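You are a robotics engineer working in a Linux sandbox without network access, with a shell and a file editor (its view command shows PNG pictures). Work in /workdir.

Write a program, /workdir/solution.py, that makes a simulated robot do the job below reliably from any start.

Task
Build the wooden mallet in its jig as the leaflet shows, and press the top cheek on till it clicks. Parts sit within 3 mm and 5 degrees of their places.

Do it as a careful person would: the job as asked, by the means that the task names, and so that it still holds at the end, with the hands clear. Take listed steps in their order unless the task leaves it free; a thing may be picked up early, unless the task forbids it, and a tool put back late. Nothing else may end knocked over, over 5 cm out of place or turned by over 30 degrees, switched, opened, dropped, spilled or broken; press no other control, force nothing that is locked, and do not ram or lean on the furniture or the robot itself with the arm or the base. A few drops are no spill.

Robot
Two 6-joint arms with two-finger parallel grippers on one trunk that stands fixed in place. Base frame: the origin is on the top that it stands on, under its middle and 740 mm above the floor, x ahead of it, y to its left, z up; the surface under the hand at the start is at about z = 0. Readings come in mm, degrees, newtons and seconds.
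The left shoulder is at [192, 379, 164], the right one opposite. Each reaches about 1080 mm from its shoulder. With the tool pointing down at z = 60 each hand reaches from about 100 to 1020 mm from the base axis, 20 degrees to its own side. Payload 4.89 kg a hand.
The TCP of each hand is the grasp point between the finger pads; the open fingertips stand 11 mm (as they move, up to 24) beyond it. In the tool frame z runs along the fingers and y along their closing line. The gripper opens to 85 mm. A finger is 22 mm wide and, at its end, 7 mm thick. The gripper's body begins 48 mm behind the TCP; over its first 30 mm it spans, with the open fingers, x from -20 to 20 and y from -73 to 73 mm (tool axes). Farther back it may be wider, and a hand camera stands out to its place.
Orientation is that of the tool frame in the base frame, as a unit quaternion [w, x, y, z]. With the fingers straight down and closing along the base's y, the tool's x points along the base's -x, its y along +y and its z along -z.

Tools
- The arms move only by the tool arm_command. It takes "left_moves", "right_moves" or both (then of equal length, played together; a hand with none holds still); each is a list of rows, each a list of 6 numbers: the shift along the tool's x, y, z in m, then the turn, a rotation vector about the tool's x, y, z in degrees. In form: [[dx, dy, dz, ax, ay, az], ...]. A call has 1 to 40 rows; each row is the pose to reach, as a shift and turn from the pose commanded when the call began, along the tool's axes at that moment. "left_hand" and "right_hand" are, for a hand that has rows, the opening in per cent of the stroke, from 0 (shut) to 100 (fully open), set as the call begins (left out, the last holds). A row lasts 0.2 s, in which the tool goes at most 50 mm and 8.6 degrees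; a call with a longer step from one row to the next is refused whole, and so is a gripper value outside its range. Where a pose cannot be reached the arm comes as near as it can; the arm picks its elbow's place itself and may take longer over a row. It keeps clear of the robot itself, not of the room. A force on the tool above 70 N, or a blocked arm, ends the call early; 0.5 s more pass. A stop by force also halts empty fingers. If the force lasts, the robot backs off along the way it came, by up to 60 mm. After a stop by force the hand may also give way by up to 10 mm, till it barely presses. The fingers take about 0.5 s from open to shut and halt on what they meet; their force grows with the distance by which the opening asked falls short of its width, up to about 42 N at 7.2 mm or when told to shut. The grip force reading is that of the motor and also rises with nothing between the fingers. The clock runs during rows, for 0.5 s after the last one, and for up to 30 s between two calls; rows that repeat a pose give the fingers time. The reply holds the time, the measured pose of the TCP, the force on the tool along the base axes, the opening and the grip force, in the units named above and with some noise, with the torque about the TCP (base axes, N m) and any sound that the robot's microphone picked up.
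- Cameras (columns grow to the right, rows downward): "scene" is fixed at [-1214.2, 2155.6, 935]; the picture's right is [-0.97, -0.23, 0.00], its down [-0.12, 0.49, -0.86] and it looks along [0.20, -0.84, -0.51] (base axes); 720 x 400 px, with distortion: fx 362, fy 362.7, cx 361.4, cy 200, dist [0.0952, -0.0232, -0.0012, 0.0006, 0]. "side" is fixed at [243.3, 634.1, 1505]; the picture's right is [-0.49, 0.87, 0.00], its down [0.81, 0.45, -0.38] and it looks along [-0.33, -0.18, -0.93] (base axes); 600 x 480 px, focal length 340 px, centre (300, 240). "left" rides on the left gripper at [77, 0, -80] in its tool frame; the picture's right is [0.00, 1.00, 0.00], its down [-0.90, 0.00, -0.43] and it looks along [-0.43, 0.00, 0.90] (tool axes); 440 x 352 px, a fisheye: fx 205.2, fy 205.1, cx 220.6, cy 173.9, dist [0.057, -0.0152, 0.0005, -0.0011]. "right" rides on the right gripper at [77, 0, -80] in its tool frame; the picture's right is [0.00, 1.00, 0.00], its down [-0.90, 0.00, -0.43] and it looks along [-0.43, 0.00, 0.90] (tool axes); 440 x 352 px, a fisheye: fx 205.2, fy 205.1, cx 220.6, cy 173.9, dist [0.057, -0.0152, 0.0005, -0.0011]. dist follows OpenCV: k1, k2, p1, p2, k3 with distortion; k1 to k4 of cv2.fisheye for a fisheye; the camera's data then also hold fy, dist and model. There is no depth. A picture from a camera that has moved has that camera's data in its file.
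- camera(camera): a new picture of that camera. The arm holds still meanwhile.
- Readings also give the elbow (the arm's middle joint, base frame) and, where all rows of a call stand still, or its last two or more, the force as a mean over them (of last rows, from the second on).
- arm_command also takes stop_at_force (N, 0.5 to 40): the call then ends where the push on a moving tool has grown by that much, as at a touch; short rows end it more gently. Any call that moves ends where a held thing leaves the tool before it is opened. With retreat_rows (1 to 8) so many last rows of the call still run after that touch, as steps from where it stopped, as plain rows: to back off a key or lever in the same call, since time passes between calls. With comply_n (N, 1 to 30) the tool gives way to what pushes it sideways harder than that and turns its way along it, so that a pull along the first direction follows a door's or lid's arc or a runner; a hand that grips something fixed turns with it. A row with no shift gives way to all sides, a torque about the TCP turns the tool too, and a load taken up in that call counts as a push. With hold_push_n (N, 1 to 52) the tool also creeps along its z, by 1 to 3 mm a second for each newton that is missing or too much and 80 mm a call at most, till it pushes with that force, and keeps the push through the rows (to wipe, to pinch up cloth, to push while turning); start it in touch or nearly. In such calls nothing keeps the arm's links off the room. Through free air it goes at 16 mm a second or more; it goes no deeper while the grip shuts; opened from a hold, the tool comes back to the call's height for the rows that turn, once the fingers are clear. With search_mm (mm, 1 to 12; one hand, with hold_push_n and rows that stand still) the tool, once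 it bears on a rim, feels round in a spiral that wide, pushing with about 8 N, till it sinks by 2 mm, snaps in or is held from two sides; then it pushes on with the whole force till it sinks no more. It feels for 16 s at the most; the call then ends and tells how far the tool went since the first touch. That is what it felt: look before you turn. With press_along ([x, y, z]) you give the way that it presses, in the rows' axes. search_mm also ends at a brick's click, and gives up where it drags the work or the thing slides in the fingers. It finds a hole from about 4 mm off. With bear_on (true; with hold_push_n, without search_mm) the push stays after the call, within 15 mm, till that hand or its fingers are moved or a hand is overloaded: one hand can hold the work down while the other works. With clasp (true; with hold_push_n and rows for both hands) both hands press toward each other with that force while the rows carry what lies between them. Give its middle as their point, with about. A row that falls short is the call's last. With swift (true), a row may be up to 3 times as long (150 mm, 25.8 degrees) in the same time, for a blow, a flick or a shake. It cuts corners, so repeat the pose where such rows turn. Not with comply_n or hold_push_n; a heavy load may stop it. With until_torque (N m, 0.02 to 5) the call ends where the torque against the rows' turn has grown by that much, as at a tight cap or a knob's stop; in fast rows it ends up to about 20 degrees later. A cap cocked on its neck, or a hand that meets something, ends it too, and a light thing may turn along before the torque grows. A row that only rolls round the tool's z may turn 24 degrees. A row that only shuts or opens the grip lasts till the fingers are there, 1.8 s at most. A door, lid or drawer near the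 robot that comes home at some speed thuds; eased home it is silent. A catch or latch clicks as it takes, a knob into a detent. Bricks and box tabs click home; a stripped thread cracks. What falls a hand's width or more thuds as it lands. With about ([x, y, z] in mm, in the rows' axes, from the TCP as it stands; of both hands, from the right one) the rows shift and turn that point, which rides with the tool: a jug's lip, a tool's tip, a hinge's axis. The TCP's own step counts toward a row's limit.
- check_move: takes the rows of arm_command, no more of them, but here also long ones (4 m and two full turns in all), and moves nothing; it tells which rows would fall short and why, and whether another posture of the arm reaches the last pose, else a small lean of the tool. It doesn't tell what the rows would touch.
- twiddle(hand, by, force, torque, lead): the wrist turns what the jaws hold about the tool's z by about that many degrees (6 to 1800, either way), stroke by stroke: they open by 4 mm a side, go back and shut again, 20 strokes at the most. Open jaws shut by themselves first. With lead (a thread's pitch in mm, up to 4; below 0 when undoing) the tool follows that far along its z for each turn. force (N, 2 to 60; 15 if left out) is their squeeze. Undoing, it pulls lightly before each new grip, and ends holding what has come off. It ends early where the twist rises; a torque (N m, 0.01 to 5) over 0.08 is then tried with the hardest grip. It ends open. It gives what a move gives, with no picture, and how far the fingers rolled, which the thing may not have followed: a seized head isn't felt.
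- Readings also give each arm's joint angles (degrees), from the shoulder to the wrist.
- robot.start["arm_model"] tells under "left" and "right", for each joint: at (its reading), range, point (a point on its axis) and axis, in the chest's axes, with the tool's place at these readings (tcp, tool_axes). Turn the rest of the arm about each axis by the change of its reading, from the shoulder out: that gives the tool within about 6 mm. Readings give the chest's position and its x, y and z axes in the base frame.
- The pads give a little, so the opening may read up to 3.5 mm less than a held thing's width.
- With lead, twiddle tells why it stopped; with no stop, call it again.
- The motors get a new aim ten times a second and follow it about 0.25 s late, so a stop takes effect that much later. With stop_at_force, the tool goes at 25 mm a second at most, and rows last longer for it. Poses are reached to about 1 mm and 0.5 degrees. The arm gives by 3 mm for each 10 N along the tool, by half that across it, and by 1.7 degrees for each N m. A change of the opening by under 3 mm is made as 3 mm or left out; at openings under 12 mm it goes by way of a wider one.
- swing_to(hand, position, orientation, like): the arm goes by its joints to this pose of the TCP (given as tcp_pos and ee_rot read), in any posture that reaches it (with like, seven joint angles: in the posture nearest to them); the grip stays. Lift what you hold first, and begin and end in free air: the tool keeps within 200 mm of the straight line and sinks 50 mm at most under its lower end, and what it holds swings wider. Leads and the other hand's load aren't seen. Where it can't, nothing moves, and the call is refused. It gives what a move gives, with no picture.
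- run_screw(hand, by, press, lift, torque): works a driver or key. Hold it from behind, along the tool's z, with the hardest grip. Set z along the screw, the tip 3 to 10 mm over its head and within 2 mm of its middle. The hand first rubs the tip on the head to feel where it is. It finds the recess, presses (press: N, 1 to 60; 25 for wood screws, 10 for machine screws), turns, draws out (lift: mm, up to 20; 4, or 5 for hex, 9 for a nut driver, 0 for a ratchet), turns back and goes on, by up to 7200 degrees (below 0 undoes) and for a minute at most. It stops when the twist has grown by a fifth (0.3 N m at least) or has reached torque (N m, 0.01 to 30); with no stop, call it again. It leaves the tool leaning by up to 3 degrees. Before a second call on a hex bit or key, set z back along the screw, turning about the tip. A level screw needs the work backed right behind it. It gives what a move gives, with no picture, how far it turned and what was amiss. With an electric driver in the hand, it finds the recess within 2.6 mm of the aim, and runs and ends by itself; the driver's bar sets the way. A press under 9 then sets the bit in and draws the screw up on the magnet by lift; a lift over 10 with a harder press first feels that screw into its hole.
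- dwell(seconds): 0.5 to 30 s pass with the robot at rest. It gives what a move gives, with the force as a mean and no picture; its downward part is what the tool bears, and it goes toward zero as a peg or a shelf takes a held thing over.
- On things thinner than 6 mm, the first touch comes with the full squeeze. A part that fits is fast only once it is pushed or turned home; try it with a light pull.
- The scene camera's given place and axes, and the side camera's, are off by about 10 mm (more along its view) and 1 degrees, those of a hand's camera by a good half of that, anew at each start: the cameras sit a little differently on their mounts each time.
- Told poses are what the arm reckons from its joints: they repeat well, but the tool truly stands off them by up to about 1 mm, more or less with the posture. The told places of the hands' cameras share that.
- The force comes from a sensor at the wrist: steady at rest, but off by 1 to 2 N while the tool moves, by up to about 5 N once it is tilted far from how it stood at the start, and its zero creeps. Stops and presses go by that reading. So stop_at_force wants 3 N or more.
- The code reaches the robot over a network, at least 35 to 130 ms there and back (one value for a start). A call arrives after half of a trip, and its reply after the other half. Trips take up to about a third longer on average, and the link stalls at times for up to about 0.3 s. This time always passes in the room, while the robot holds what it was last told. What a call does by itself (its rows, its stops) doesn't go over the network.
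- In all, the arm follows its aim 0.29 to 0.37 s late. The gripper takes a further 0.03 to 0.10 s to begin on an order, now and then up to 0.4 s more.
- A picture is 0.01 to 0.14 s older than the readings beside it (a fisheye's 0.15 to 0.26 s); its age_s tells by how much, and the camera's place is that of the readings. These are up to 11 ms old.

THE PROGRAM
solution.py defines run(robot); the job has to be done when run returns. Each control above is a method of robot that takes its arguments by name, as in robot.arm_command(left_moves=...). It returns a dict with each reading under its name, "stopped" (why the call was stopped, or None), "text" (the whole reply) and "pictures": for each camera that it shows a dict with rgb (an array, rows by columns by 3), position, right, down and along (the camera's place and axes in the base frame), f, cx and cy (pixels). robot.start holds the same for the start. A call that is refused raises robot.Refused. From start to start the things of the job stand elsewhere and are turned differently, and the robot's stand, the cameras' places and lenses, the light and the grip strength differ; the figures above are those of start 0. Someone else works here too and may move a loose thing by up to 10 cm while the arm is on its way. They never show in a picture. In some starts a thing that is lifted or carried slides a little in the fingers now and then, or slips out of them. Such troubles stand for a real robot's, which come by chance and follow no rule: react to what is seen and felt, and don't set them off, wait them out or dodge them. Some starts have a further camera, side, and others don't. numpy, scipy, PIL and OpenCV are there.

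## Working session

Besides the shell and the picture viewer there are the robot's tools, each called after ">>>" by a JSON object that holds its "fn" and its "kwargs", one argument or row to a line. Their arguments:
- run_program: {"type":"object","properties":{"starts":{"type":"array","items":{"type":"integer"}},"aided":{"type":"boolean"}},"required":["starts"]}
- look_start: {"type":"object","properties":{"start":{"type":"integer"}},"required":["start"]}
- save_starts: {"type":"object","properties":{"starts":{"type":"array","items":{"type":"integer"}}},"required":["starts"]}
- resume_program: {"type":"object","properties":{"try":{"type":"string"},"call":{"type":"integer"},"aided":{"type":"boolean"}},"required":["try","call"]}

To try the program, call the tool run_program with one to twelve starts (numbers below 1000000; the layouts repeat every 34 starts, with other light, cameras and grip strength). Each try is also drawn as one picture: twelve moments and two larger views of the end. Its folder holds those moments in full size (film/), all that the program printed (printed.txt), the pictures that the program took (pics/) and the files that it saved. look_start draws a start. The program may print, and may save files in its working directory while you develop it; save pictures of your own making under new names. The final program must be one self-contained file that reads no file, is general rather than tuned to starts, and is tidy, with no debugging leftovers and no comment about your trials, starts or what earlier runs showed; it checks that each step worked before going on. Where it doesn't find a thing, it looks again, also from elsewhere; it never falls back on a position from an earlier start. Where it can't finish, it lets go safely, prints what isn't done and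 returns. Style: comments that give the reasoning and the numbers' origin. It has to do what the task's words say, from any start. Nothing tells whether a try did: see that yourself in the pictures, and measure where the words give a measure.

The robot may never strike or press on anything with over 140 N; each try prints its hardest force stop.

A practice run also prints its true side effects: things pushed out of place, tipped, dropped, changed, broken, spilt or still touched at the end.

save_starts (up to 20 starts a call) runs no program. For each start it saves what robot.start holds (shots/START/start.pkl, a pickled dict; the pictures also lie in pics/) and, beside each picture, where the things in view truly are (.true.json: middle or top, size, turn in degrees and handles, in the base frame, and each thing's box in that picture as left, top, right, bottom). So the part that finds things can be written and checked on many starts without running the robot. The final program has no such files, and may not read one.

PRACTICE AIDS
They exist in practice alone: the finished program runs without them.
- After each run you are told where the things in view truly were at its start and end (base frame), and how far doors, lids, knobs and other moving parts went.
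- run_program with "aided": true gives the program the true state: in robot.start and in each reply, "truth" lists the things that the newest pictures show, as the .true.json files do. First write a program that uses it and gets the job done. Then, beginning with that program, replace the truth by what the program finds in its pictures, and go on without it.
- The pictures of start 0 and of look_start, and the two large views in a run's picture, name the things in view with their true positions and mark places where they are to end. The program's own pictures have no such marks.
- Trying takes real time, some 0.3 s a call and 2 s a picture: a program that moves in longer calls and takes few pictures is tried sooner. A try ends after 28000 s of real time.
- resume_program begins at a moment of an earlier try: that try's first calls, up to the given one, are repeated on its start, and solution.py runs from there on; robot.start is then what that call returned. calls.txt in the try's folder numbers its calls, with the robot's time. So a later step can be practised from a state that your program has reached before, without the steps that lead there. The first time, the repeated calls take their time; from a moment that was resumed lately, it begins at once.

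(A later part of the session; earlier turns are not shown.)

```bash
cd /workdir && cat src/d_vision.py
```

```text
# ---------------------------------------------------------------------------
# Seeing

def gripper_slabs(width):
    """Boxes round the pads, their links and the gripper's body, in the tool frame."""
    tip, half = fingertip(width), width / 2
    slabs = [Slab(rectangle(-38, 38, -45, 45), -150, -70), Slab(rectangle(-20, 20, -73, 73), -90, -56)]
    for sign in (-1, 1):
        slabs.append(Slab(rectangle(-11, 11, sign * half, sign * (half + 9)), tip - 38, tip))
        slabs.append(Slab(rectangle(-15, 15, sign * (half + 2), sign * (half + 32)), tip - 62, tip - 30))
        slabs.append(Slab(rectangle(-20, 20, sign * min(half + 1, 34), sign * 73), -90, min(tip - 55, -40)))
    return slabs


class Camera:
    """A hand camera.  `mount` takes its told frame to its true one."""

    def __init__(self):
        self.mount = np.eye(4)
        self.calibrated = False


class Picture:
    """A fisheye picture, and what the robot itself hides in it."""

    def __init__(self, data, camera, tool, width, links):
        self.rgb = data["rgb"].astype(np.float32)
        self.focal = np.array([data["f"], data.get("fy", data["f"])])
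        self.centre = np.array([data["cx"], data["cy"]])
        self.distortion = np.asarray(data["dist"], float)
        self.camera, self.tool, self.links = camera, tool, links
        self.gripper = gripper_slabs(width)
        left, _, right = np.linalg.svd(np.c_[data["right"], data["down"], data["along"]])
        self.told = np.eye(4)
        self.told[:3, :3], self.told[:3, 3] = left @ right, data["position"]

    @property
    def pose(self):
        return self.told @ self.camera.mount

    def lens(self, points):
        """Pixels of points in the camera's frame."""
        radius = np.maximum(np.hypot(points[..., 0], points[..., 1]), 1e-9)
        angle = np.minimum(np.arctan2(radius, points[..., 2]), 1.4)
        bent = angle * np.polyval(np.r_[self.distortion[::-1], 1], angle ** 2)
        return self.centre + self.focal * points[..., :2] * (bent / radius)[..., None]

    def project(self, points):
        return self.lens(apply(np.linalg.inv(self.pose), points))

    def inside(self, pixels, border=4):
        """Within the frame and the lens's bright circle (1.08 focal lengths)."""
        size = np.array(self.rgb.shape[1::-1])
        return ((pixels > border).all(-1) & (pixels < size - 1 - border).all(-1)
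                & (np.linalg.norm((pixels - self.centre) / self.focal, axis=-1) < 1.08))

    def sample(self, pixels, image=None):
        grid = pixels.reshape(-1, pixels.shape[-2], 2).astype(np.float32)
        values = cv2.remap(self.rgb if image is None else image, grid[..., 0], grid[..., 1], cv2.INTER_LINEAR)
        return values.reshape(pixels.shape[:-1] + values.shape[2:])

    def shows(self, points, body=None, others=()):
        """Which points (base frame) are in plain view."""
        eye = self.pose[:3, 3]
        seen = self.inside(self.project(points))
        blockers = [(self.tool, self.gripper, 1.5)]
        blockers += [(other.pose, other.shape.solids, 1.0) for other in others if other is not body]
        if body is not None:
            blockers.append((body.pose, body.shape.solids, -0.4))
        for pose, slabs, grow in blockers:
            back = np.linalg.inv(pose)
            local, local_eye = apply(back, points), apply(back, eye)
            for slab in slabs:
                seen &= ~slab.hides(local, local_eye, grow)
        sight = points - eye
        for start, end, radius in self.links:
            for centre in np.linspace(start, end, 2 + int(np.linalg.norm(end - start) / radius)):
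                share = np.clip(sight @ (centre - eye) / (sight * sight).sum(-1), 0, 1)
                seen &= np.linalg.norm(eye + share[..., None] * sight - centre, axis=-1) > radius + 5
        return seen

    def mat(self):
        """Which pixels show the bench's green mat.

        Greenness is about 0.2 there and under 0.06 on grey or white, whatever the colour cast.
        """
        rgb = cv2.GaussianBlur(self.rgb, (0, 0), 1.2)
        greenness = np.log(rgb + 8) @ [-0.5, 1, -0.5]
        green = (greenness > 0.08) & (rgb[..., 1] > 25)
        green &= greenness > 0.55 * np.median(np.r_[greenness[green], 0.2])
        return cv2.morphologyEx(green.astype(np.uint8), cv2.MORPH_OPEN, np.ones((3, 3), np.uint8))


class Match:
    """Where a picture shows a body's edges, each sought within `reach` pixels of its expected place."""

    FAINT = 2.5  # grey levels per pixel; the grain of wood and camera stays under this

    def __init__(self, picture, body, others, reach, fine):
        self.picture, self.body = picture, body
        to_camera = np.linalg.inv(picture.pose) @ body.pose
        edges = body.shape.edges(np.linalg.inv(to_camera)[:3, 3], picture.focal[0], fine, body.upended)
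        seen = picture.shows(apply(body.pose, edges[0]), body, others)
        self.points, tangents, outward, tints, self.weights = (column[seen] for column in edges)
        self.count = len(self.points)
        if not self.count:
            return
        pixels = picture.lens(apply(to_camera, self.points))
        along = unit(picture.lens(apply(to_camera, self.points + 0.1 * tangents)) - pixels)
        self.across = along[:, ::-1] * [1, -1]
        self.across *= np.sign(((picture.lens(apply(to_camera, self.points + 0.1 * outward)) - pixels)
                                * self.across).sum(1, keepdims=True))
        steps = np.arange(-reach - 2.5, reach + 2.51, 0.5)
        line = pixels[:, None] + steps[:, None] * self.across[:, None]
        profile = np.mean([picture.sample(line + shift * along[:, None]) for shift in (-1.5, -0.5, 0.5, 1.5)], 0)
        change = -2 * gaussian_filter1d(profile, 1.5, axis=1, order=1)[:, 4:-4]
        if body.place[2] < BOARD_TOP / 2 and lean(body.pose) < 10:
            fall = (change * tints[:, None]).sum(-1)
        else:  # off the mat, the background may be lighter or darker
            fall = 0.55 * np.linalg.norm(change, axis=-1)
        steps, before, here, after = steps[5:-5], fall[:, :-2], fall[:, 1:-1], fall[:, 2:]
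        peaks = np.where((here >= before) & (here > after), here, 0)
        best = (np.sqrt(np.maximum(peaks, 0)) * (1 - 0.4 * (steps / reach) ** 2)).argmax(1)
        before, here, after, self.strength = (a[np.arange(self.count), best] for a in (before, here, after, peaks))
        self.offset = steps[best] + 0.25 * (before - after) / np.minimum(before - 2 * here + after, -1e-6)
        self.offset -= body.shape.glare
        self.found = self.strength > self.FAINT
        self.targets = pixels + np.where(self.found, self.offset, 0)[:, None] * self.across

    def linearised(self, scale):
        """Misses in pixels, their weights, and their derivatives by the body's frame and the camera's."""
        to_camera = np.linalg.inv(self.picture.pose) @ self.body.pose
        seen_at = apply(to_camera, self.points)
        pixels = self.picture.lens(seen_at)
        miss = ((pixels - self.targets) * self.across).sum(1)
        slope = np.stack([((self.picture.lens(seen_at + 0.01 * axis) - pixels) * self.across).sum(1)
                          for axis in np.eye(3)], 1) / 0.01
        local = slope @ to_camera[:3, :3]
        weight = self.weights * self.found * np.minimum(self.strength / 12, 1) / (1 + (miss / scale) ** 2) ** 2
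        return (miss, weight, np.c_[local, np.radians(np.cross(self.points, local))],
                -np.c_[slope, np.radians(np.cross(seen_at, slope))])


# How far a body may be off its first guess: shifts in mm and turns in degrees, in its own frame.
LYING = np.array([20, 20, 0.01, 0.01, 0.01, 15])
TUMBLED = np.array([20, 20, 10, 15, 15, 15])
MOUNT_PLAY = np.array([6, 6, 12, 0.7, 0.7, 0.7])


def difference(before, after):
    """The nudge that leads from one frame to another."""
    step = np.linalg.inv(before) @ after
    return np.r_[step[:3, 3], Rotation.from_matrix(step[:3, :3]).as_rotvec(degrees=True)]


def fit(bodies, pictures, reaches=(4, 3, 2, 1.5), play=LYING, others=(), camera=None):
    """Moves the bodies, and the camera's mount if it is given, till their edges meet the pictures'."""
    guesses = [body.pose for body in bodies] + [np.eye(4)]
    stiffness = 1 / np.r_[np.tile(play, len(bodies)), MOUNT_PLAY] ** 2
    for reach in reaches:
        matches = [(index, Match(picture, body, [*bodies, *others], reach, fine=reach <= 3))
                   for index, body in enumerate(bodies) for picture in pictures]
        for scale in (reach, 0.7 * reach, 0.5 * reach):
            poses = [body.pose for body in bodies] + [camera.mount if camera else np.eye(4)]
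            normal = np.diag(stiffness)
            pull = stiffness * np.concatenate([difference(*pair) for pair in zip(guesses, poses)])
            for index, match in matches:
                if match.count:
                    miss, weight, by_body, by_mount = match.linearised(scale)
                    rows = np.zeros((match.count, len(stiffness)))
                    rows[:, 6 * index:6 * index + 6] = by_body
                    rows[:, -6:] = by_mount * (match.picture.camera is camera)
                    normal += rows.T @ (weight[:, None] * rows)
                    pull += rows.T @ (weight * miss)
            steps = -np.linalg.solve(normal, pull).reshape(-1, 6)
            for body, step in zip(bodies, steps):
                body.pose = body.pose @ nudge(step)
            if camera:
                camera.mount = camera.mount @ nudge(steps[-1])


def support(body, pictures, others=()):
    """The share of the body's visible edges that the pictures show where they belong; near views count most."""
    hits = total = 0.0
    for picture in pictures:
        match = Match(picture, body, others, 2, fine=True)
        if match.count:
            weight = np.linalg.norm(picture.pose[:3, 3] - body.place) ** -2
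            hits += weight * match.weights @ (match.found * np.exp(-0.5 * (match.offset / 0.8) ** 2))
            total += weight * max(match.weights.sum(), 0.3 * len(body.shape.rim))
    return hits / total if total else 0.0


def anchor(picture, jig, others):
    """Takes the arm's own error, up to 1 mm, out of a picture's place, so that it agrees with others about the jig."""
    seen = Body("jig", jig.pose)
    fit([seen], [picture], (3, 2, 1.5), np.array([0.5, 0.5, 0.3, 0.05, 0.05, 0.1]), others)
    picture.told = jig.pose @ np.linalg.inv(seen.pose) @ picture.told
    return picture


@dataclasses.dataclass(order=True)
class Trial:
    """A body, and how well the pictures bear it out."""

    score: float
    body: Body = dataclasses.field(compare=False)


def slid(body, pinch, picture, others):
    """The best trial for a part that is held at its point `pinch`.

    Between the pads it can slide, mostly downwards and by some 6 mm at a time, and pitch.  A close fit
    catches about half of that, so it is started from a grid of such slides.
    """
    across = np.rint(picture.tool[:3, 1] @ body.pose[:3, :3])
    along = unit(np.cross(across, body.pose[2, :3]))
    down = np.cross(across, along)
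    play = np.r_[3.5 - 2.5 * abs(across), 0.4 + 3.6 * abs(across)]
    trials = []
    for shifts, pitches in (((0, -3.5, 3.5), (0, -7, 7)), ((0, -5, 5), (-14, 14, -21, 21, -28, 28))):
        for shift, drop, pitch in itertools.product(shifts, (0, 5, 10), pitches):
            slide = nudge(np.r_[pinch + shift * along + drop * down, pitch * across]) @ frame(*-pinch)
            guess = Body(body.name, body.pose @ slide)
            fit([guess], [picture], (3, 2, 1.5), play, others)
            # Of two that fit alike, the smaller slide is the likelier.
            change = difference(body.pose, guess.pose)
            trials.append(Trial(support(guess, [picture], others) - 0.004 * np.linalg.norm(change), guess))
        if max(trials).score > 0.65:
            break
    return max(trials)


def contrast(body, pictures, spots, beside, others):
    """How much brighter the spots are than the points beside them on a face; None if that is not in view."""
    spots, beside = apply(body.pose, spots), apply(body.pose, beside)
    ratios, weights = [], []
    for picture in pictures:
        seen = picture.shows(spots, None, [b for b in others if b is not body]) & picture.shows(beside, body, others)
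        seen &= abs(unit(picture.pose[:3, 3] - beside) @ body.pose[:3, 2]) > 0.3
        if seen.any():
            one, other = (picture.sample(picture.project(points[seen])) @ PALE + 3 for points in (spots, beside))
            ratios.append(np.median(np.log(one / other)))
            weights.append(np.linalg.norm(picture.pose[:3, 3] - body.place) ** -4)
    return np.exp(np.average(ratios, weights=weights)) if ratios else None


def intrusion(body, others):
    """The share of the body that would lie more than 4 mm deep in the others."""
    inner = body.shape.rim - 4 * body.shape.outward
    inner = apply(body.pose, np.vstack([inner - 4 * UP, inner - (THICK - 4) * UP]))
    inside = np.zeros(len(inner), bool)
    for other in others:
        local = apply(np.linalg.inv(other.pose), inner)
        inside |= np.any([slab.depth(local) > 0 for slab in other.shape.slabs], 0)
    return inside.mean()


def likeness(body, pictures, others):
    """The edge support, cut down where the room is taken, or holes or pegs belie the part's name or way up."""
    score, holes = support(body, pictures, others) * (1 - intrusion(body, others)) ** 2, body.shape.holes
    tests = [(holes, holes + [9, 0, 0], [0.9, 0.7])] if len(holes) else []
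    if "cheek" in body.name:
        tips, feet = np.c_[PEGS, [PEG_TOP - 2] * 4], np.c_[PEGS, [THICK] * 4]
        tests.append((tips, feet * [0.5, 1, 1], [1.2, 1.5] if body.shape.pegs else [1.5, 1.2]))
        if not body.shape.pegs:
            tests.append((feet, feet + [9, 0, 0], [0.55, 0.75]))
    cut = np.interp(abs(body.pose[2, 2]), [0.7, 0.95], [0.92, 0.4])  # a steep face may lie in deep shadow
    for spots, beside, (wrong, right) in tests:
        ratio = contrast(body, pictures, spots, beside, others)
        if ratio is not None:
            score *= np.interp((ratio - wrong) / (right - wrong), [0, 1], [cut, 1])
    return score


class TopView:
    """The pictures laid together on the level plane at height z."""

    def __init__(self, pictures, z, area, cell):
        (x0, x1), (y0, y1) = area
        self.z, self.cell, self.origin = z, cell, np.array([x0, y0])
        grid = np.stack(np.meshgrid(np.arange(x0, x1, cell), np.arange(y0, y1, cell), [z], indexing="ij"), -1)[:, :, 0]
        self.eyes = [picture.pose[:3, 3] for picture in pictures]
        self.layers, mat = [], 0
        for picture in pictures:
            seen = picture.shows(grid[::3, ::3].reshape(-1, 3)).reshape(grid[::3, ::3].shape[:2])
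            seen = cv2.erode(np.kron(seen, np.ones((3, 3))), np.ones((3, 3)))[:len(grid), :grid.shape[1]]
            weight = seen * (100 / np.linalg.norm(grid - picture.pose[:3, 3], axis=-1)) ** 4
            pixels = picture.project(grid)
            self.layers.append((cv2.GaussianBlur(picture.sample(pixels), (0, 0), 1.0), weight))
            mat = mat + weight * picture.sample(pixels, picture.mat())
        self.weight = sum(weight for _, weight in self.layers) + 1e-12
        # A thing's middle lies in a patch that is not mat, and not far from that patch's edge.
        self.depth = cell * cv2.distanceTransform(np.uint8(mat < 0.5 * self.weight), cv2.DIST_L2, 3)

    def candidates(self, name, count, turn_step=5.0, taken=()):
        """Bodies at the places where the outline of the shape's top fits best, away from the taken ones."""
        shape, bins = SHAPES[name], 24
        level = shape.rim[:, 2] == shape.top
        stride = max(1, level.sum() // 40)
        rim, outward = shape.rim[level][::stride], shape.outward[level][::stride]
        falls = np.zeros((bins,) + self.weight.shape, np.float32)
        for rgb, weight in self.layers:
            by_x, by_y = np.gradient(rgb @ np.float32(shape.slabs[0].tint))
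            for k in range(bins // 2):
                angle = 2 * np.pi * k / bins
                fall = -(np.cos(angle) * by_x + np.sin(angle) * by_y)
                square = (fall ** 2 / (np.hypot(by_x, by_y) + 1) / (abs(fall) + 5)) * weight / self.weight
                falls[k] += square * (fall > 0)
                falls[k + bins // 2] += square * (fall < 0)
        middle = shape.middle * [1, 1, 0]
        pad = int(np.abs(rim - middle).max() * 1.5 / self.cell) + 2
        falls = np.pad(falls, ((0, 0), (pad, pad), (pad, pad)))
        cells = np.argwhere((self.depth > 4) & (self.depth < 110))
        for body in taken:
            local = apply(np.linalg.inv(body.pose), np.c_[self.origin + self.cell * cells, np.zeros(len(cells))])
            cells = cells[np.all([slab.depth(local * [1, 1, 0] + UP) < 0 for slab in body.shape.slabs], 0)]
        flat = (cells[:, 0] + pad) * falls.shape[2] + cells[:, 1] + pad
        turns = np.arange(0, 360, turn_step)
        scores = np.zeros((len(turns), len(cells)), np.float32)
        for row, yaw in zip(scores, turns):
            shifts = np.rint(apply(frame(yaw=yaw), rim - middle) / self.cell).astype(int)
            sides = np.rint((np.degrees(np.arctan2(outward[:, 1], outward[:, 0])) + yaw) * bins / 360).astype(int)
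            for (dx, dy, _), side in zip(shifts, sides % bins):
                row += falls[side].ravel()[flat + dx * falls.shape[2] + dy]
        bodies = []
        while len(bodies) < count and scores.size and scores.max() > 0.15 * len(rim):
            turn, cell = np.unravel_index(scores.argmax(), scores.shape)
            x, y = self.origin + self.cell * cells[cell]
            bodies.append(Body(name, frame(x, y, self.z - shape.top, turns[turn]) @ frame(*-middle)))
            near = np.linalg.norm(cells - cells[cell], axis=1) * self.cell < 0.4 * np.abs(rim - middle).max()
            scores[np.ix_(abs(wrap(turns - turns[turn], 180 if "cheek" in name else 360)) < 40, near)] = 0
        return bodies

    def edge_distances(self, bins):
        """For each picture and each direction, how far every cell is from an edge that runs that way."""
        result = []
        for rgb, weight in self.layers:
            by_x, by_y = np.gradient(rgb, axis=(0, 1))
            across = (by_x + 1j * by_y) ** 2  # the doubled angle leaves out which side is the brighter
            across = across.sum(-1)
            strength = np.sqrt(abs(across)).astype(np.float32)
            edge = (strength > 3) & (strength > 0.8 * cv2.dilate(strength, np.ones((3, 3)))) & (weight > 0)
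            direction = np.angle(across) / (2 * np.pi) * bins
            result.append([self.cell * cv2.distanceTransform(np.uint8(~edge | (abs(wrap(direction - k, bins)) > 1)),
                                                             cv2.DIST_L2, 3) for k in range(bins)])
        return np.array(result)

    def tumbled(self, name, floor, count=5):
        """Bodies for a part that has fallen any way up, by hill climbing from many random poses.

        `floor` gives the height of what is known to lie under some points.
        """
        shape, bins, random = SHAPES[name], 12, np.random.default_rng(0)
        spots, faces, sides = shape.skeleton()
        vectors = np.float32([spots, faces, sides, np.cross(faces, sides)]).reshape(-1, 3)
        distances, limit = self.edge_distances(bins), np.array(self.weight.shape) - 1

        def scores(centres, turns, blur):
            spot, face, side, tangent = np.split(vectors @ np.float32(turns).transpose(0, 2, 1), 4, axis=1)
            spot += np.float32(centres[:, None])
            total = 0
            for eye, distance in zip(np.float32(self.eyes), distances):
                sight = eye - spot
                slant = sight[..., :2] / sight[..., 2:]
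                cells = np.rint((eye[:2] + slant * (self.z - eye[2]) - self.origin) / self.cell).astype(int)
                cells = np.clip(cells, 0, limit)
                run = tangent[..., :2] - tangent[..., 2:] * slant
                way = np.rint((np.arctan2(run[..., 1], run[..., 0]) / np.pi + 0.5) * bins).astype(int) % bins
                # An edge is an outline if one of its faces is in view, and a fainter crease if both are.
                facing = sum(np.einsum("ijk,ijk->ij", normal, sight) > 0 for normal in (face, side))
                weight = np.float32([0, 1, 0.5])[facing] * np.minimum(np.hypot(run[..., 0], run[..., 1]), 1)
                nearness = 1 / (1 + (distance[way, cells[..., 0], cells[..., 1]] / blur) ** 2)
                total += (weight * nearness).sum(1) / (weight.sum(1) + 1e-6)
            sunk = np.maximum(floor(spot) - spot[..., 2] - 3, 0).mean(1)
            return total / len(self.eyes) - 0.05 * sunk

        # Degrees about each axis that move the outline about as far as a shift by a millimetre.
        step = np.minimum(70 / np.linalg.norm(np.cross(spots[:, None], np.eye(3)), axis=-1).max(0), 4) * [1, 1, 0.7]

        def jiggled(turns, mm):
            noise = random.normal(size=(len(turns), 3)) * step * mm
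            return turns @ Rotation.from_rotvec(noise, degrees=True).as_matrix()

        cells = np.argwhere(self.depth > 4)
        if not len(cells):
            return []
        # The guesses rest on what is under them: on a face, a long edge or an end, give or take a slant.
        stances = [(0, 0), (0, 0), (90, 0)] + ([] if name == "handle" else [(0, 90)])
        batches = []
        for tip, roll in stances * 12:
            rest = Rotation.from_euler("yx", [tip, roll], degrees=True).as_matrix()
            spin = Rotation.from_rotvec(random.uniform(0, 7, (5000, 1)) * UP).as_matrix()
            turns = jiggled(spin @ rest, random.uniform(0, 12, (5000, 1)))
            centres = np.c_[self.origin + self.cell * cells[random.integers(len(cells), size=5000)], np.zeros(5000)]
            placed = centres[:, None] + spots @ turns.transpose(0, 2, 1)
            centres[:, 2] = np.sort(floor(placed) - placed[..., 2], 1)[:, -3] + random.exponential(5, 5000)
            batches.append((centres, turns, scores(centres, turns, 5)))
        centres, turns, merit = (np.concatenate(column) for column in zip(*batches))
        for keep, blur in zip((1200, 800, 500, 400, 300, 200, 150, 100, 100), (5, 4, 4, 3, 3, 2.5, 2, 2, 2)):
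            parents = np.repeat(merit.argsort()[-keep:], 24)
            mm = blur * np.tile(np.linspace(0, 0.8, 24), keep)[:, None]
            centres = centres[parents] + random.normal(size=(len(mm), 3)) * [1, 1, 2] * mm
            turns = jiggled(turns[parents], mm)
            merit = scores(centres, turns, blur)
            best = 24 * np.arange(keep) + merit.reshape(keep, 24).argmax(1)
            centres, turns, merit = centres[best], turns[best], merit[best]
        bodies = []
        for index in (-merit).argsort():
            body = Body(name, frame(*centres[index] - turns[index] @ shape.middle))
            body.pose[:3, :3] = turns[index]
            if all(abs(difference(twin.pose, other.pose)).max() > 10 for twin in body.twins() for other in bodies):
                bodies.append(body)
        return bodies[:count]


def fitted(guess, pictures, play, others, reaches=(3, 3, 2, 1.5), handicap=0.0):
    """A guess fitted to the pictures, with its likeness."""
    body = Body(guess.name, guess.pose)
    fit([body], pictures, reaches, play, others)
    return Trial(likeness(body, pictures, others) - handicap, body)


def flat_trials(names, pictures, area, others):
    """Trials for the places in the area where such parts may lie flat on the mat."""
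    if not pictures:
        return []
    top = TopView(pictures, THICK, area, 2)
    return [fitted(guess, pictures, LYING, others, (5, 3, 2, 1.5))
            for name in names for guess in top.candidates(name, 8 if "block" in name else 6, taken=others)]
```

```bash
cd /workdir && cat src/e_bench.py src/f_grips.py src/g_arm.py
```

```text
# ---------------------------------------------------------------------------
# The bench as a height map

TALLEST = 280.0  # the leaflets, at 265 mm, are the tallest things on the bench
WALL = 720.0  # the window wall stands at x = 740
CELL = 2.0
CORNER = np.array([-200.0, -700.0])
CELLS = np.stack(np.meshgrid(np.arange(500), np.arange(900), indexing="ij"), -1) * CELL + CORNER


def cell_of(points):
    index = np.rint((points[..., :2] - CORNER) / CELL).astype(int)
    return np.clip(index[..., 0], 0, CELLS.shape[0] - 1), np.clip(index[..., 1], 0, CELLS.shape[1] - 1)


def widen(heights, mm):
    size = 2 * int(mm / CELL) + 1
    return cv2.dilate(heights, cv2.getStructuringElement(cv2.MORPH_ELLIPSE, (size, size)))


def relief(bodies):
    """The height map of the bodies alone."""
    heights = np.zeros(CELLS.shape[:2], np.float32)
    for body in bodies:
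        for slab in body.shape.solids:
            corners = np.vstack([apply(body.pose, np.c_[slab.corners, [z] * len(slab.corners)])
                                 for z in (slab.low, slab.high)])
            outline = cv2.convexHull(np.rint(16 * (corners[:, 1::-1] - CORNER[::-1]) / CELL).astype(np.int32))
            patch = cv2.fillConvexPoly(np.zeros_like(heights), outline, float(corners[:, 2].max()), shift=4)
            heights = np.maximum(heights, patch)
    return heights


def overlap(body, others):
    """Whether the body's outline covers more of the others' than a poor fit could."""
    return ((relief([body]) > 0) & (relief(others) > 0)).sum() * CELL ** 2 > 300


def clutter_from(pictures, bodies):
    """The most that anything but the bodies can stand up.

    A sight line that reaches the mat has passed through free air, so each cell
    is lower than the lowest such line over it.
    """
    coarse = CELLS[1::3, 1::3]
    heights = np.full(coarse.shape[:2], TALLEST, np.float32)
    for picture in pictures:
        mat = picture.mat()
        for z in np.arange(0, min(TALLEST, picture.pose[2, 3] - 20), 6.0):
            rows, columns = np.nonzero(heights > z)
            pixels = picture.project(np.c_[coarse[rows, columns], np.full(len(rows), z)])
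            free = picture.inside(pixels)
            free[free] = mat[tuple(np.rint(pixels[free, ::-1]).astype(int).T)] > 0
            heights[rows[free], columns[free]] = z
    heights = cv2.morphologyEx(heights, cv2.MORPH_OPEN, np.ones((3, 3), np.uint8))  # stains on the mat
    heights = np.kron(heights, np.ones((3, 3), np.float32))[:CELLS.shape[0], :CELLS.shape[1]]
    known = relief(bodies)
    heights[widen(known, 6) > 0] = 0
    heights[(widen(known, 24) > 0) & (heights < 50)] = 0  # the bodies' shadows and the gaps between them
    for base in ARM_BASE.values():  # the arms' own feet, which Posture looks after
        heights[np.linalg.norm(CELLS - base[:2], axis=-1) < 150] = 0
    return heights


def box_points(low, high, spacing):
    """Points on the faces of a box."""
    axes = [np.linspace(a, b, 2 + int(abs(b - a) / spacing)) for a, b in zip(low, high)]
    points = np.stack(np.meshgrid(*axes), -1).reshape(-1, 3)
    return points[((points == low) | (points == high)).any(1)]


class Outline:
    """Points in the tool frame round the hand, 1 mm off the pads and some 4 mm off the rest, and round its load."""

    def __init__(self, opening, grip_width, shape=None, in_hand=None):
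        tip, half = fingertip(grip_width), opening / 2
        finger = np.vstack([box_points((-12, half, tip - 18), (12, half + 8, tip), 6),
                            box_points((-14, half, tip - 42), (14, half + 15, tip - 18), 10),
                            box_points((-18, half, -65), (18, half + 35, tip - 42), 12)])
        self.load = np.zeros((0, 3))
        if shape:
            rim = np.vstack([shape.rim[::3], shape.corners]) * [1, 1, 0]
            tips = np.reshape([(x, y, PEG_TOP) for x, y in shape.pegs], (-1, 3))
            self.load = apply(in_hand, np.vstack([rim + UP, rim + THICK * UP, tips]))
        self.points = np.vstack([finger, finger * [1, -1, 1], self.load,
                                 box_points((-24, -74, -100), (24, 74, -62), 16),
                                 box_points((-24, -30, -62), (24, 30, -44), 12),
                                 box_points((-44, -48, -160), (44, 48, -76), 22),
                                 box_points((44, -26, -125), (102, 26, -66), 18)])  # the camera


WIDE_OPEN = Outline(85, 85)


class Room:
    """Tells which tool poses are clear of the bench's things and of the robot, as these stand just now."""

    AROUND = np.vstack([[[np.cos(a), np.sin(a), 0] for a in np.arange(8) * np.pi / 4], -UP])

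    def __init__(self, side, clutter, bodies, other_arm):
        self.side, self.others = side, [MAST, *other_arm]
        self.tight = np.maximum(clutter, relief(bodies))
        self.tight[CELLS[..., 0] > WALL] = 2000
        # Travel gets 12 mm all round, as the arm cuts corners by up to 10 mm.
        self.roomy = widen(self.tight, 12) + 12

    def allows(self, poses, outline, travel=False, margin=MARGIN):
        posture = Posture(self.side, poses)
        clear = posture.clearance(self.others, outline.load) > margin
        placed = posture.place(outline.points)[clear]
        clear[clear] = (placed[..., 2] > (self.roomy if travel else self.tight)[cell_of(placed)]).all(1)
        for start, end, radius in posture.forearm + posture.wrist:
            skin = np.linspace(start, end, 5)[:, :, None] + (radius + 8) * self.AROUND
            clear &= (skin[..., 2] > self.roomy[cell_of(skin)]).all((0, 2))
        return clear

    def route(self, start, goal, outline):
        """Waypoints from one pose to another: up out of the clutter, across, and down.  None if there are none."""
        ends = []
        for pose in (start, goal):
            # With the yaw counted from the arm's bearing, no leg runs into the end of the last joint's range.
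            bearing = Posture(self.side, pose).bearing[0]
            column = raised(np.r_[pose[:3], bearing + wrap(pose[3] - bearing), pose[4:]], np.arange(0, 400, 8))
            roomy = self.allows(column, outline, True, 0)
            column = column[:roomy.argmax() + 1]
            gaps = Posture(self.side, column).clearance(self.others, outline.load)
            # The arm may begin a little inside its margin.
            if not roomy.any() or gaps.min() < min(MARGIN - 2, gaps[0] - 4 if pose is start else MARGIN):
                return None
            ends.append((column, gaps[-1]))
        (up, first_gap), (down, last_gap) = ends
        # Rising meets nothing on the bench, but coming down may.
        if not self.allows(down, outline, margin=0).all():
            return None
        across = self.crossing(up[-1], down[-1], outline, (first_gap, last_gap))
        return [*across, down[0]] if across else None

    def crossing(self, first, last, outline, end_gaps):
        """The shortest chain of straight legs over a random scatter of clear poses; low ones are preferred."""
        def straight(one, other):
            # Corners are cut here too, so the margin grows by 12 mm away from the ends.
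            poses = between(one, other)
            margins = [gap - 2 + np.linalg.norm(poses - end, axis=1) / 10 for end, gap in zip((first, last), end_gaps)]
            return self.allows(poses, outline, True, np.minimum(np.minimum(*margins), MARGIN + 12)).all()

        if straight(first, last):
            return [first, last]
        scatter = self.scatter(first, last)
        stones = np.vstack([first, last, scatter[self.allows(scatter, outline, True, MARGIN + 14)]])
        spaced = stones * [1, 1, 1, 3, 3, 3]  # a degree takes about as long as 3 mm
        cost = np.linalg.norm(spaced[:, None] - spaced, axis=-1)
        near = cost <= np.sort(cost, 1)[:, [min(14, len(stones) - 1)]]
        cost *= (near | near.T) * (1 + (stones[:, 2:3] + stones[:, 2]) / 400)
        tested = set()
        while len(tested) < 400:
            onward = dijkstra(cost, indices=1, return_predecessors=True)[1]
            if onward[0] < 0:
                break
            chain = [0]
            while chain[-1] != 1:
                chain.append(onward[chain[-1]])
            legs = set(zip(chain, chain[1:]))
            for one, other in legs - tested:
                if not straight(stones[one], stones[other]):
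                    cost[one, other] = cost[other, one] = 0
            tested |= legs
            if all(cost[leg] for leg in legs):
                way, ahead = [first], stones[chain[1:]]
                while len(ahead):  # leave out the stones that can be skipped
                    reach = next(k for k in range(len(ahead))[::-1] if k == 0 or straight(way[-1], ahead[k]))
                    way, ahead = [*way, ahead[reach]], ahead[reach + 1:]
                return way
        return None

    def scatter(self, first, last, count=500):
        """Random poses about the curve that leads from one pose to the other round the arm's base."""
        random, base = np.random.default_rng(0), ARM_BASE[self.side][:2]
        ends = np.array([first, last])
        out = ends[:, :2] - base
        ends[:, :2] = np.c_[np.linalg.norm(out, axis=1), np.arctan2(out[:, 1], out[:, 0])]
        poses = ends[0] + np.clip(random.uniform(-0.3, 1.3, (count, 1)), 0, 1) * (ends[1] - ends[0])
        noise = random.normal(size=(count, 6)) * random.uniform(0.1, 1, (count, 1)) * [160, 0.25, 200, 40, 12, 0]
        noise[:, 2] = abs(noise[:, 2])
        poses += noise
        poses[:, :2] = base + poses[:, :1] * np.c_[np.cos(poses[:, 1]), np.sin(poses[:, 1])]
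        return poses


# ---------------------------------------------------------------------------
# Grips and places

# The leaflet's steps 2 to 6, with each part's place in the jig's frame.  Its view from above
# shows the handle's dovetail standing 8 mm proud of the head.
STEPS = {
    "pegged cheek": frame(0, 0, BOARD_TOP),
    "far block": frame(45, 0, BOARD_TOP + THICK),
    "near block": frame(-45, 0, BOARD_TOP + THICK),
    "handle": frame(0, 29 + 8 - 150, BOARD_TOP + THICK),
    "top cheek": frame(0, 0, BOARD_TOP + 2 * THICK),
}
RISE = 60.0  # the hand comes down from this far over a grip, where the fingertips clear the pegs
LIFT = 25.0  # a part is lifted this far, over the flat ones, and is lowered gently from as far over what it will meet


class Grip:
    """A way to take a part by two opposite sides.

    `tool` is the tool's frame in the part's, and `pinch` the part's point between the pads.  `spare` is how much
    wider than the part the fingers open on their way down.  Only a firm grip is good for building a part in.
    `stance` is how the part is set down on the mat, in the frame that it has when it lies flat there.
    """

    def __init__(self, tool, pinch, width, spare, cost, firm=False, stance=np.eye(4)):
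        self.tool, self.pinch, self.stance = tool, np.asarray(pinch, float), stance
        self.width, self.opening, self.cost, self.firm = width, width + spare, cost - spare / 2 - firm, firm

    def at(self, part_pose):
        return tool_pose(part_pose @ self.tool)

    def tipping(self, spot):
        """For a part that is stood down by its faces: the poses in which the wide open hand tips it on to the spot.

        One fingertip follows the arc of the point that it pushes, so it neither rubs nor shoves the part along.
        The parts fall by themselves from 18 degrees on (the handle from 29).
        """
        standing = spot @ self.stance
        pose, face = self.at(standing), standing[:3, 2]
        tool = tool_frames(pose)[:3, :3]
        finger = tool @ [0, 42.5 * np.sign(face @ tool[:, 1]), fingertip(85)]
        pinch = apply(standing, self.pinch)
        pivot, height = (pinch - THICK / 2 * face) * [1, 1, 0], pinch[2] - 4
        turns = np.radians(np.arange(-5, 55, 5))[:, None]
        arc = (pivot + (THICK * np.cos(turns) - height * np.sin(turns)) * face
               + (THICK * np.sin(turns) + height * np.cos(turns)) * UP)
        return np.c_[arc - finger, np.tile(pose[3:], (len(arc), 1))]


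def flat_grips(name):
    """The grips of a part that lies the right way up.  Central and deep ones cost least.

    The shallow ones keep the fingertips over the jig's board, for a part that lies close beside it.
    """
    turns, shifts = {"pegged cheek": ((0, 180), (0, -12, 12, -24, 24)),
                     "top cheek": ((0, 180), (0, -15, 15, -30, 30)),
                     "handle": ((90, 270), (0, -20, 20, -40, 40, -60))}.get(name, ((0, 90, 180, 270), (0, -8, 8)))
    middle = {"far block": -4.6, "near block": 4.6}.get(name, 0.0)  # the centre of mass
    # With these tilts the camera looks down on the held part's end, and so sees if it slides.
    liked = 25 if name == "handle" else 15
    grips = []
    for turn, tilt, shift, above, spare in itertools.product(turns, (0, 8, 15, 20, 25, 30, 36, -8, -15), shifts,
                                                             (3, 7, BOARD_TOP + 2), (14, 8)):
        width, firm = 58.0, above < THICK / 2
        if name == "handle":
            width = 2 * np.interp(shift, [-80, 45], [16.6, 13.2])
        elif turn % 180:  # across a block's wedge, at the wider edge of the pads
            width, firm = 50.2, False
        slope = np.radians(tilt)
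        tip = above + 11 * abs(np.sin(slope))  # a corner of the 22 mm pad is its lowest point
        height = tip + fingertip(width) * np.cos(slope)
        back = (height - (tip + THICK) / 2) * np.tan(slope)
        spot = (middle, shift) if turn % 180 else (middle + shift, 0)
        tool = frame(*spot, 0, turn) @ tool_frames([back, 0, height, 0, tilt, 0])
        cost = abs(shift) / 8 + abs(tilt - liked) / 10 + above / 2
        grips.append(Grip(tool, (*spot, THICK / 2), width, spare, cost, firm))
    return grips


def edge_grips(shape, foot, by_faces):
    """Grips with which a fallen part is stood on the edge that faces `foot`, to be tipped on to its underside.

    One that is on edge already is taken by its faces.  One that is upside down is taken by its sides with the
    wrist leaning back by some 25 degrees, and is then swung through a right angle.
    """
    edge = frame(*(shape.corners @ foot).max() * foot)
    stance = edge @ nudge([0, 0, 0, *90 * np.cross(UP, foot)]) @ np.linalg.inv(edge)
    centre, facing = apply(stance, shape.middle), np.degrees(np.arctan2(foot[1], foot[0]))
    if by_faces:
        # The fingertips keep clear of the pegs, which begin 16 mm from the cheek's ends.
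        width, depth = THICK, 5 if shape.pegs and foot[0] else 9
        sideways = np.cross(UP, foot)
        reach = min(np.ptp(shape.corners @ sideways) / 2 - 8, 20 if shape.pegs else 50)
        ways = [(centre + (centre[2] - depth) * UP + shift * sideways, facing + turn, tilt, abs(shift) + abs(tilt))
                for shift in (0, -15, 15, -30, 30, -42, 42) if abs(shift) < reach
                for turn in (90, 270) for tilt in (0, 15, -15, 30, -30, 45)]
    else:
        width, depth = (58.0 if foot[0] else 50.2), 1.5
        ways = [(centre + shift * UP, facing + 180, tilt, shift + abs(tilt - 65) + 40)
                for shift in (0, 8, 16) for tilt in (55, 60, 65, 72, 80)]
    back = np.linalg.inv(stance)
    return [Grip(back @ tool_frames([*pinch, yaw, tilt, 0]) @ frame(z=depth - fingertip(width)), apply(back, pinch),
                 width, spare, cost / 8, stance=stance)
            for pinch, yaw, tilt, cost in ways for spare in (24, 14, 8)]


def righting_grips(body):
    """The grips that bring a part a step nearer to lying flat, the right way up."""
    shape, slant = body.shape, lean(body.pose)
    feet = np.array([(1.0, 0, 0), (-1, 0, 0), (0, 1, 0), (0, -1, 0)])
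    grips = [*flat_grips(body.name)] if slant < 65 else []
    if 20 < slant < 160:
        grips += edge_grips(shape, feet[(feet @ body.pose[2, :3]).argmin()], by_faces=True)
    if slant > 115:
        for foot in feet[:4 if "block" in body.name else 2]:
            grips += edge_grips(shape, foot, by_faces=False)
    return grips


def shifting_grips(body):
    """Grips with which a part that is upside down is moved as it lies, to where there is room to right it."""
    flip = nudge([0, 0, THICK, 180, 0, 0])
    stance = frame(z=PEG_TOP - THICK if body.shape.pegs else 0) @ flip
    return [Grip(flip @ grip.tool, apply(flip, grip.pinch), grip.width, grip.opening - grip.width, grip.cost + 30,
                 stance=stance) for grip in flat_grips(body.name) if lean(body.pose) > 115]


def usable(room, grips, part_pose, setting_down=False, margin=MARGIN + 1):
    """Those of the grips with which the hand can come down on a part at this pose."""
    clear = np.zeros(len(grips), bool)
    for size in {(grip.opening, grip.width) for grip in grips}:
        chosen = [k for k, grip in enumerate(grips) if (grip.opening, grip.width) == size]
        poses = np.array([grips[k].at(part_pose @ grips[k].stance if setting_down else part_pose) for k in chosen])
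        low = room.allows(poses, Outline(*size), margin=margin)
        low[low] = room.allows(raised(poses[low], RISE), WIDE_OPEN, margin=margin)
        clear[chosen] = low
    return [grip for grip, fine in zip(grips, clear) if fine]


def passable(room, body, grip, target, hover):
    """Whether there are ways to get to the part, and to carry it in this grip to so far over the target pose."""
    outline = Outline(grip.width, grip.width, body.shape, np.linalg.inv(grip.tool))
    start, goal = raised(grip.at(body.pose), LIFT), raised(grip.at(target), hover)
    return (Posture(room.side, [start, goal]).clearance(room.others, outline.load).min() > MARGIN
            and room.route(start, goal, outline) is not None
            and room.route(raised(goal, RISE), raised(start, RISE - LIFT), WIDE_OPEN) is not None)


def goals(name, head):
    """A part's place, given the frame of the mallet's head; a cheek fits either way round."""
    return [head @ STEPS[name] @ frame(yaw=turn) for turn in ((0, 180) if "cheek" in name else (0,))]


# ---------------------------------------------------------------------------
# Moving

class Arm:
    """One arm, its latest readings, and its camera."""

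    def __init__(self, robot, side):
        self.robot, self.side, self.camera = robot, side, Camera()
        self.sounds = []
        self.read(robot.start)
        self.aim = self.tool  # the commanded pose, from which rows count

    def read(self, reply):
        w, x, y, z = reply[f"{self.side}_ee_rot"]
        self.tool = frame(*reply[f"{self.side}_tcp_pos"])
        self.tool[:3, :3] = Rotation.from_quat([x, y, z, w]).as_matrix()
        self.width = reply[f"{self.side}_width"]
        self.force = np.array(reply[f"{self.side}_contact_force"])
        self.stopped = reply.get("stopped")
        self.sounds += [line for line in reply.get("text", "").splitlines() if line.startswith("heard:")]
        note(self, reply)  # DEV

    @property
    def pose(self):
        return tool_pose(self.tool)

    @property
    def links(self):
        return [(start[0], end[0], radius) for start, end, radius in Posture(self.side, self.pose).links]

    def play(self, tools, **options):
        """Runs through the tool frames, one a row.  Returns False if it was stopped on the way."""
        for first in range(0, len(tools), 24):  # so that a call stays under half a turn
            chunk = tools[first:first + 24]
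            rows = np.array([difference(self.aim, tool) for tool in chunk]) / [1000, 1000, 1000, 1, 1, 1]
            try:
                self.read(self.robot.arm_command(**{f"{self.side}_moves": rows.round(6).tolist()}, **options))
            except self.robot.Refused as refusal:
                raise Setback(f"a move was refused ({refusal})") from refusal
            # Each move lands some 0.3 mm off its aim by chance, so the reading only corrects a share of it.
            miss = difference(chunk[-1], self.tool)
            trusted = not self.stopped and abs(miss).max() < 1.5
            self.aim = chunk[-1] @ nudge(0.3 * miss) if trusted else self.tool
            if self.stopped:
                return False
        return True

    def follow(self, waypoints, mm=36.0, **options):
        """Goes along the waypoints in rows of at most so many mm and 6 degrees, then rests for two rows."""
        poses = [self.pose]
        poses[0][3] = waypoints[0][3] - wrap(waypoints[0][3] - poses[0][3])
        for waypoint in waypoints:
            if abs(waypoint - poses[-1]).max() > 1e-6:
                poses += [*between(poses[-1], waypoint, mm, 6.0)]
        return self.play(tool_frames(poses[1:] + 2 * poses[-1:]), **options)

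    def shift(self, place, mm=12.0, **options):
        """Takes the TCP straight to a place, without any turn."""
        count = 1 + int(np.linalg.norm(place - self.aim[:3, 3]) / mm)
        tools = np.repeat(self.aim[None], count + 2, 0)
        tools[:, :3, 3] = np.vstack([np.linspace(self.aim[:3, 3], place, count + 1)[1:], place, place])
        return self.play(tools, **options)

    def rise(self, mm):
        return self.shift(raised(self.pose, mm)[:3])

    def push_down(self, force, rows, **options):
        self.play(rows * [self.aim], hold_push_n=force, press_along=(-UP @ self.aim[:3, :3]).tolist(), **options)
        self.aim = self.tool

    def set_fingers(self, opening):
        self.play(2 * [self.aim], **{f"{self.side}_hand": float(np.clip(opening / 0.85, 0, 100))})

    def picture(self, other_links):
        reply = self.robot.camera(camera=self.side)
        self.truth = reply.get("truth")  # DEV
        return Picture(reply["pictures"][self.side], self.camera, self.tool, self.width, self.links[:3] + other_links)
```

```bash
cd /workdir && cat src/h_find.py
```

```text
# ---------------------------------------------------------------------------
# Getting about and finding things

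# Out of the other arm's way, and above everything on the bench.
PARKED = {"left": np.array([-250.0, 740, 400, 150, 0, 0]), "right": np.array([430.0, -330, 380, 0, 0, 0])}
# Views of the bench from above its tallest things; the two by the wall look down along the leaflets' faces.
SWEEP = np.array([[400, 800, 330, 30, 25, 0], [486, 550, 330, 0, 25, 0], [610, 580, 330, -120, 0, 0],
                  [486, 300, 330, 0, 25, 0], [610, 200, 330, 140, 0, 0], [450, 30, 330, -20, 25, 0]], float)
SECOND_SWEEP = np.array([[380, -60, 330, -70, 25, 0], [270, 130, 330, -60, 25, 0], [400, 420, 330, 60, 25, 0],
                         [250, 720, 330, 60, 25, 0], [430, 950, 330, 70, 25, 0]], float)
BENCH = ((-20, 620), (-320, 1000))
# A part's likeness is 0.7 to 0.98 where it is, and under 0.5 where it is not.
SURE, CERTAIN = 0.6, 0.72


class Workshop:
    """The arms, and what is known of the things round them."""

    def __init__(self, robot):
        self.left, self.right = Arm(robot, "left"), Arm(robot, "right")
        self.arm = self.left  # the one at work; the other is parked
        self.bodies = {}
        self.built = []  # the names of the parts that are in place
        self.clutter = np.full(CELLS.shape[:2], TALLEST, np.float32)
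        self.doubts = 0  # how many looks have not been quite sure
        self.grip = None
        self.held = None  # the body in the hand
        self.in_hand = None  # its frame in the tool's

    def partner(self, arm):
        return self.right if arm is self.left else self.left

    def others(self, *names):
        return [body for name, body in self.bodies.items() if name not in names]

    def room(self, arm=None, without=None):
        """The room that an arm has once the other one is parked."""
        arm = arm or self.arm
        side = self.partner(arm).side
        standing = self.others(without, self.held and self.held.name)
        return Room(arm.side, self.clutter, standing, Posture(side, PARKED[side]).links)

    def outline(self):
        return Outline(self.arm.width, self.arm.width, self.held and self.held.shape, self.in_hand)

    def travel(self, goal):
        """Goes to the pose by a clear way.  Returns False if there is none."""
        way = self.room().route(self.arm.pose, goal, self.outline())
        if way is None:
            log("   no way", self.arm.pose, goal)  # DEV
            return False
        if self.held: log("   way", *[w.round() for w in way])  # DEV
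        if not self.arm.follow(way) or np.linalg.norm(self.arm.pose[:3] - goal[:3]) > 6:
            raise Setback(f"the arm did not get to its goal ({self.arm.stopped})")
        return True

    def go(self, goal):
        if not self.travel(goal):
            raise Setback("there is no clear way")

    def use(self, arm):
        if arm is not self.arm:
            self.go(PARKED[self.arm.side])
            self.arm = arm
        if not arm.camera.calibrated:
            self.calibrate([])

    def snap(self):
        picture = self.arm.picture(self.partner(self.arm).links)
        if self.held:
            self.held.pose = self.arm.tool @ self.in_hand
        dump(self, picture)  # DEV
        return picture

    def views(self, point, distance, turns=(0,), tilts=(25,)):
        """Pictures of a point from as near the wished poses as the room allows.

        The turns count from the direction in which the arm reaches out.  At a tilt of 18 degrees the camera is
        right over the point; it takes other tilts to tell heights.
        """
        pictures = []
        bearing = np.degrees(np.arctan2(*(point - ARM_BASE[self.arm.side])[1::-1]))
        changes = itertools.product((1, 1.2, 1.5, 1.9), (0, 20, -20, 45, -45, 75, -75, 110, -110), (0, 15, -15, -25, 30))
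        changes = np.array(sorted(changes, key=lambda change: 100 * change[0] + abs(change[1]) / 2 + abs(change[2])))
        # The point goes 8 degrees off the camera's axis, into the free field ahead of the fingers.
        aims = [77, 0, -80] + distance * changes[:, :1] * [-0.30, 0, 0.954]
        for turn, tilt in zip(turns, itertools.cycle(tilts)):
            poses = np.zeros((len(changes), 6))
            poses[:, 3:5] = changes[:, 1:] + [bearing + turn, tilt]
            poses[:, :3] = point - (tool_frames(poses)[:, :3, :3] @ aims[..., None])[..., 0]
            if any(self.travel(pose) for pose in poses[self.room().allows(poses, self.outline(), True, MARGIN + 2)][:6]):
                pictures.append(self.snap())
        return pictures

    def sweep(self, poses):
        return [self.snap() for pose in poses if self.travel(pose)]

    def survey(self):
        """Finds the jig, the parts, and what else stands in the way."""
        for arm in (self.left, self.right):
            arm.follow([raised(arm.pose, max(0, 340 - arm.pose[2]))])
        self.right.follow([PARKED["right"]])
        self.bodies, pictures = {}, []
        for poses in (SWEEP, SECOND_SWEEP):
            pictures += self.sweep(poses)
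            if "jig" in self.bodies or self.recognise_jig(pictures):
                self.recognise(pictures)
            if len(self.bodies) == len(SHAPES):
                break
        if "jig" not in self.bodies:
            raise Setback("the jig is not to be seen")
        self.clutter = clutter_from(pictures, self.others())
        np.save("clutter.npy", self.clutter.astype(np.float16))  # DEV
        self.calibrate(pictures)

    def recognise_jig(self, pictures):
        """The jig is big enough to be found while the camera's mount is still unknown; it then gives the mount."""
        camera, trials = self.arm.camera, []
        for jig in TopView(pictures, BOARD_TOP, BENCH, 5).candidates("jig", 3, turn_step=3):
            camera.mount = np.eye(4)
            fit([jig], pictures, (9, 7, 5, 3, 2, 1.5), camera=camera)
            trials.append((support(jig, pictures), jig, camera.mount))
        score, jig, mount = max(trials, key=lambda trial: trial[0], default=(0, None, None))
        log("jig", [round(t[0], 2) for t in trials])  # DEV
        camera.mount = mount if score > SURE else np.eye(4)
        if score > SURE:
            self.bodies["jig"] = jig
        return score > SURE

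    def calibrate(self, pictures):
        """Fits the camera's mount to views of the jig from several sides and heights."""
        jig, camera, play = self.bodies["jig"], self.arm.camera, LYING
        saddle, head = apply(jig.pose, [[0, -200, BOARD_TOP], [0, 0, BOARD_TOP]])
        if self.arm is self.right:  # the left camera has settled the jig's place
            jig, play = Body("jig", jig.pose), LYING / 200
        if not pictures:
            pictures = self.views(saddle, 340, (-50, 0, 50))
            fit([jig], pictures, (12, 9, 7, 5, 3, 2), play, self.others("jig"), camera)
        pictures += self.views(saddle, 180, (-40, 30))
        if self.arm is self.left:
            pictures += self.views(head, 180, (-70, 0, 70))
        fit([jig], pictures, (4, 3, 2, 1.5, 1.5), play, self.others("jig"), camera)
        score = support(jig, pictures, self.others("jig"))
        log("calibrated", score, jig.place, heading(jig.pose), difference(np.eye(4), camera.mount))  # DEV
        if score < SURE:
            camera.mount = np.eye(4)
            raise Setback(f"the {self.arm.side} camera's views of the jig do not agree")
        camera.calibrated = True

    def recognise(self, pictures):
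        """Enters the loose parts that the pictures show flat on the mat, and returns their names."""
        names = [name for name in STEPS if name not in self.built]
        known, found = self.others(*names), []
        for trial in sorted(flat_trials(names, pictures, BENCH, known), reverse=True):
            body = trial.body
            if trial.score > SURE and body.name not in found and not overlap(body, known):
                log("  ", body.name, trial.score, body.place, heading(body.pose))  # DEV
                self.bodies[body.name] = body
                known.append(body)
                found.append(body.name)
        return found

    def close_views(self, point, distance, turns, tilts):
        pictures = self.views(point, distance, turns, tilts)
        if np.linalg.norm(point - self.bodies["jig"].place) < 350:
            for picture in pictures:
                anchor(picture, self.bodies["jig"], self.others("jig"))
        return pictures

    def find_again(self, name):
        """Finds a part anew: where it should be, else round about there, else anywhere on the bench."""
        self.arm.set_fingers(85)
        last = self.bodies.pop(name, None)
        if last and self.find_near(last):
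            return
        self.use(self.left)
        pictures = []
        for poses in (SWEEP, SECOND_SWEEP):
            pictures += self.sweep(poses)
            if name in self.recognise(pictures):
                self.clutter = np.minimum(self.clutter, clutter_from(pictures, self.others()))
                return
        seated = Body(name, goals(name, self.bodies["jig"].pose)[0])
        if not any(self.find_near(guess) for guess in (last, seated, last) if guess):
            raise Failure(f"the {name} is not to be seen")

    def find_near(self, last):
        """Looks for a part within 20 cm of where it was last, however it lies.  Returns whether it is there."""
        name, others = last.name, self.others()
        # The long handle needs more distance, and shows its chamfered edges best from right above.
        near, tilts = (260, (18, 25)) if name == "handle" else (190, (2, 38))
        floor = relief(others)
        # Each look is from another side than the last one that ended in doubt.
        side = (0, 45, -45, 90, -90)[self.doubts % 5]

        def likeliest(guesses, *plays):
            # A free fit can always gain a little by a false tilt, so it has to beat a level one clearly.
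            return max((fitted(twin, pictures, play, others, handicap=0.07 * (play is TUMBLED))
                        for guess in guesses for twin in guess.twins() for play in plays), default=Trial(0, last))

        def searched(best, radius):
            area = np.add.outer(best.body.centre[:2], [-radius, radius])
            flat = [trial for trial in flat_trials([name], pictures, area, others) if not overlap(trial.body, others)]
            best = max(likeliest([best.body], LYING, TUMBLED),
                       likeliest([trial.body for trial in sorted(flat)[-2:]], LYING))
            if pictures and best.score < CERTAIN:
                guesses = TopView(pictures, 30, area, 2).tumbled(name, lambda points: floor[cell_of(points)])
                best = max(best, likeliest(guesses, TUMBLED))
            return best

        pictures = self.close_views(last.centre, near, (side - 30, side + 30), tilts)
        best = likeliest([last], LYING, TUMBLED)
        log("  again", best.score, len(pictures))  # DEV
        if best.score < CERTAIN:
            pictures += self.close_views(last.centre * [1, 1, 0], 300, (side + 60, side, side - 60), (15, 35))
            best = searched(Trial(0, last), 230)
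            log("  wide", best.score, best.body.centre, lean(best.body.pose))  # DEV
            if best.score > SURE / 2 and (best.score < CERTAIN or lean(best.body.pose) > 1):
                pictures = self.close_views(best.body.centre, near, (side - 60, side, side + 60), (-5, 40)) or pictures
                best = searched(best, 130)
        for z in (0, STEPS[name][2, 3]):  # nothing comes to rest just off the mat, or just off its seat
            level = frame(*best.body.centre[:2], z, heading(best.body.pose)) @ frame(*-last.shape.middle[:2])
            off = abs(difference(level, best.body.pose)).max()
            if 0.1 < off < 12:
                trial = likeliest([Body(name, level)], LYING)
                best = Trial(best.score, trial.body) if off < 3 else max(best, trial)
        log("  found", best.score, best.body.place, heading(best.body.pose), lean(best.body.pose), true_body(self, best.body))  # DEV
        self.doubts += best.score < CERTAIN
        if best.score > SURE - 0.05:
            self.bodies[name] = best.body
        return name in self.bodies
```

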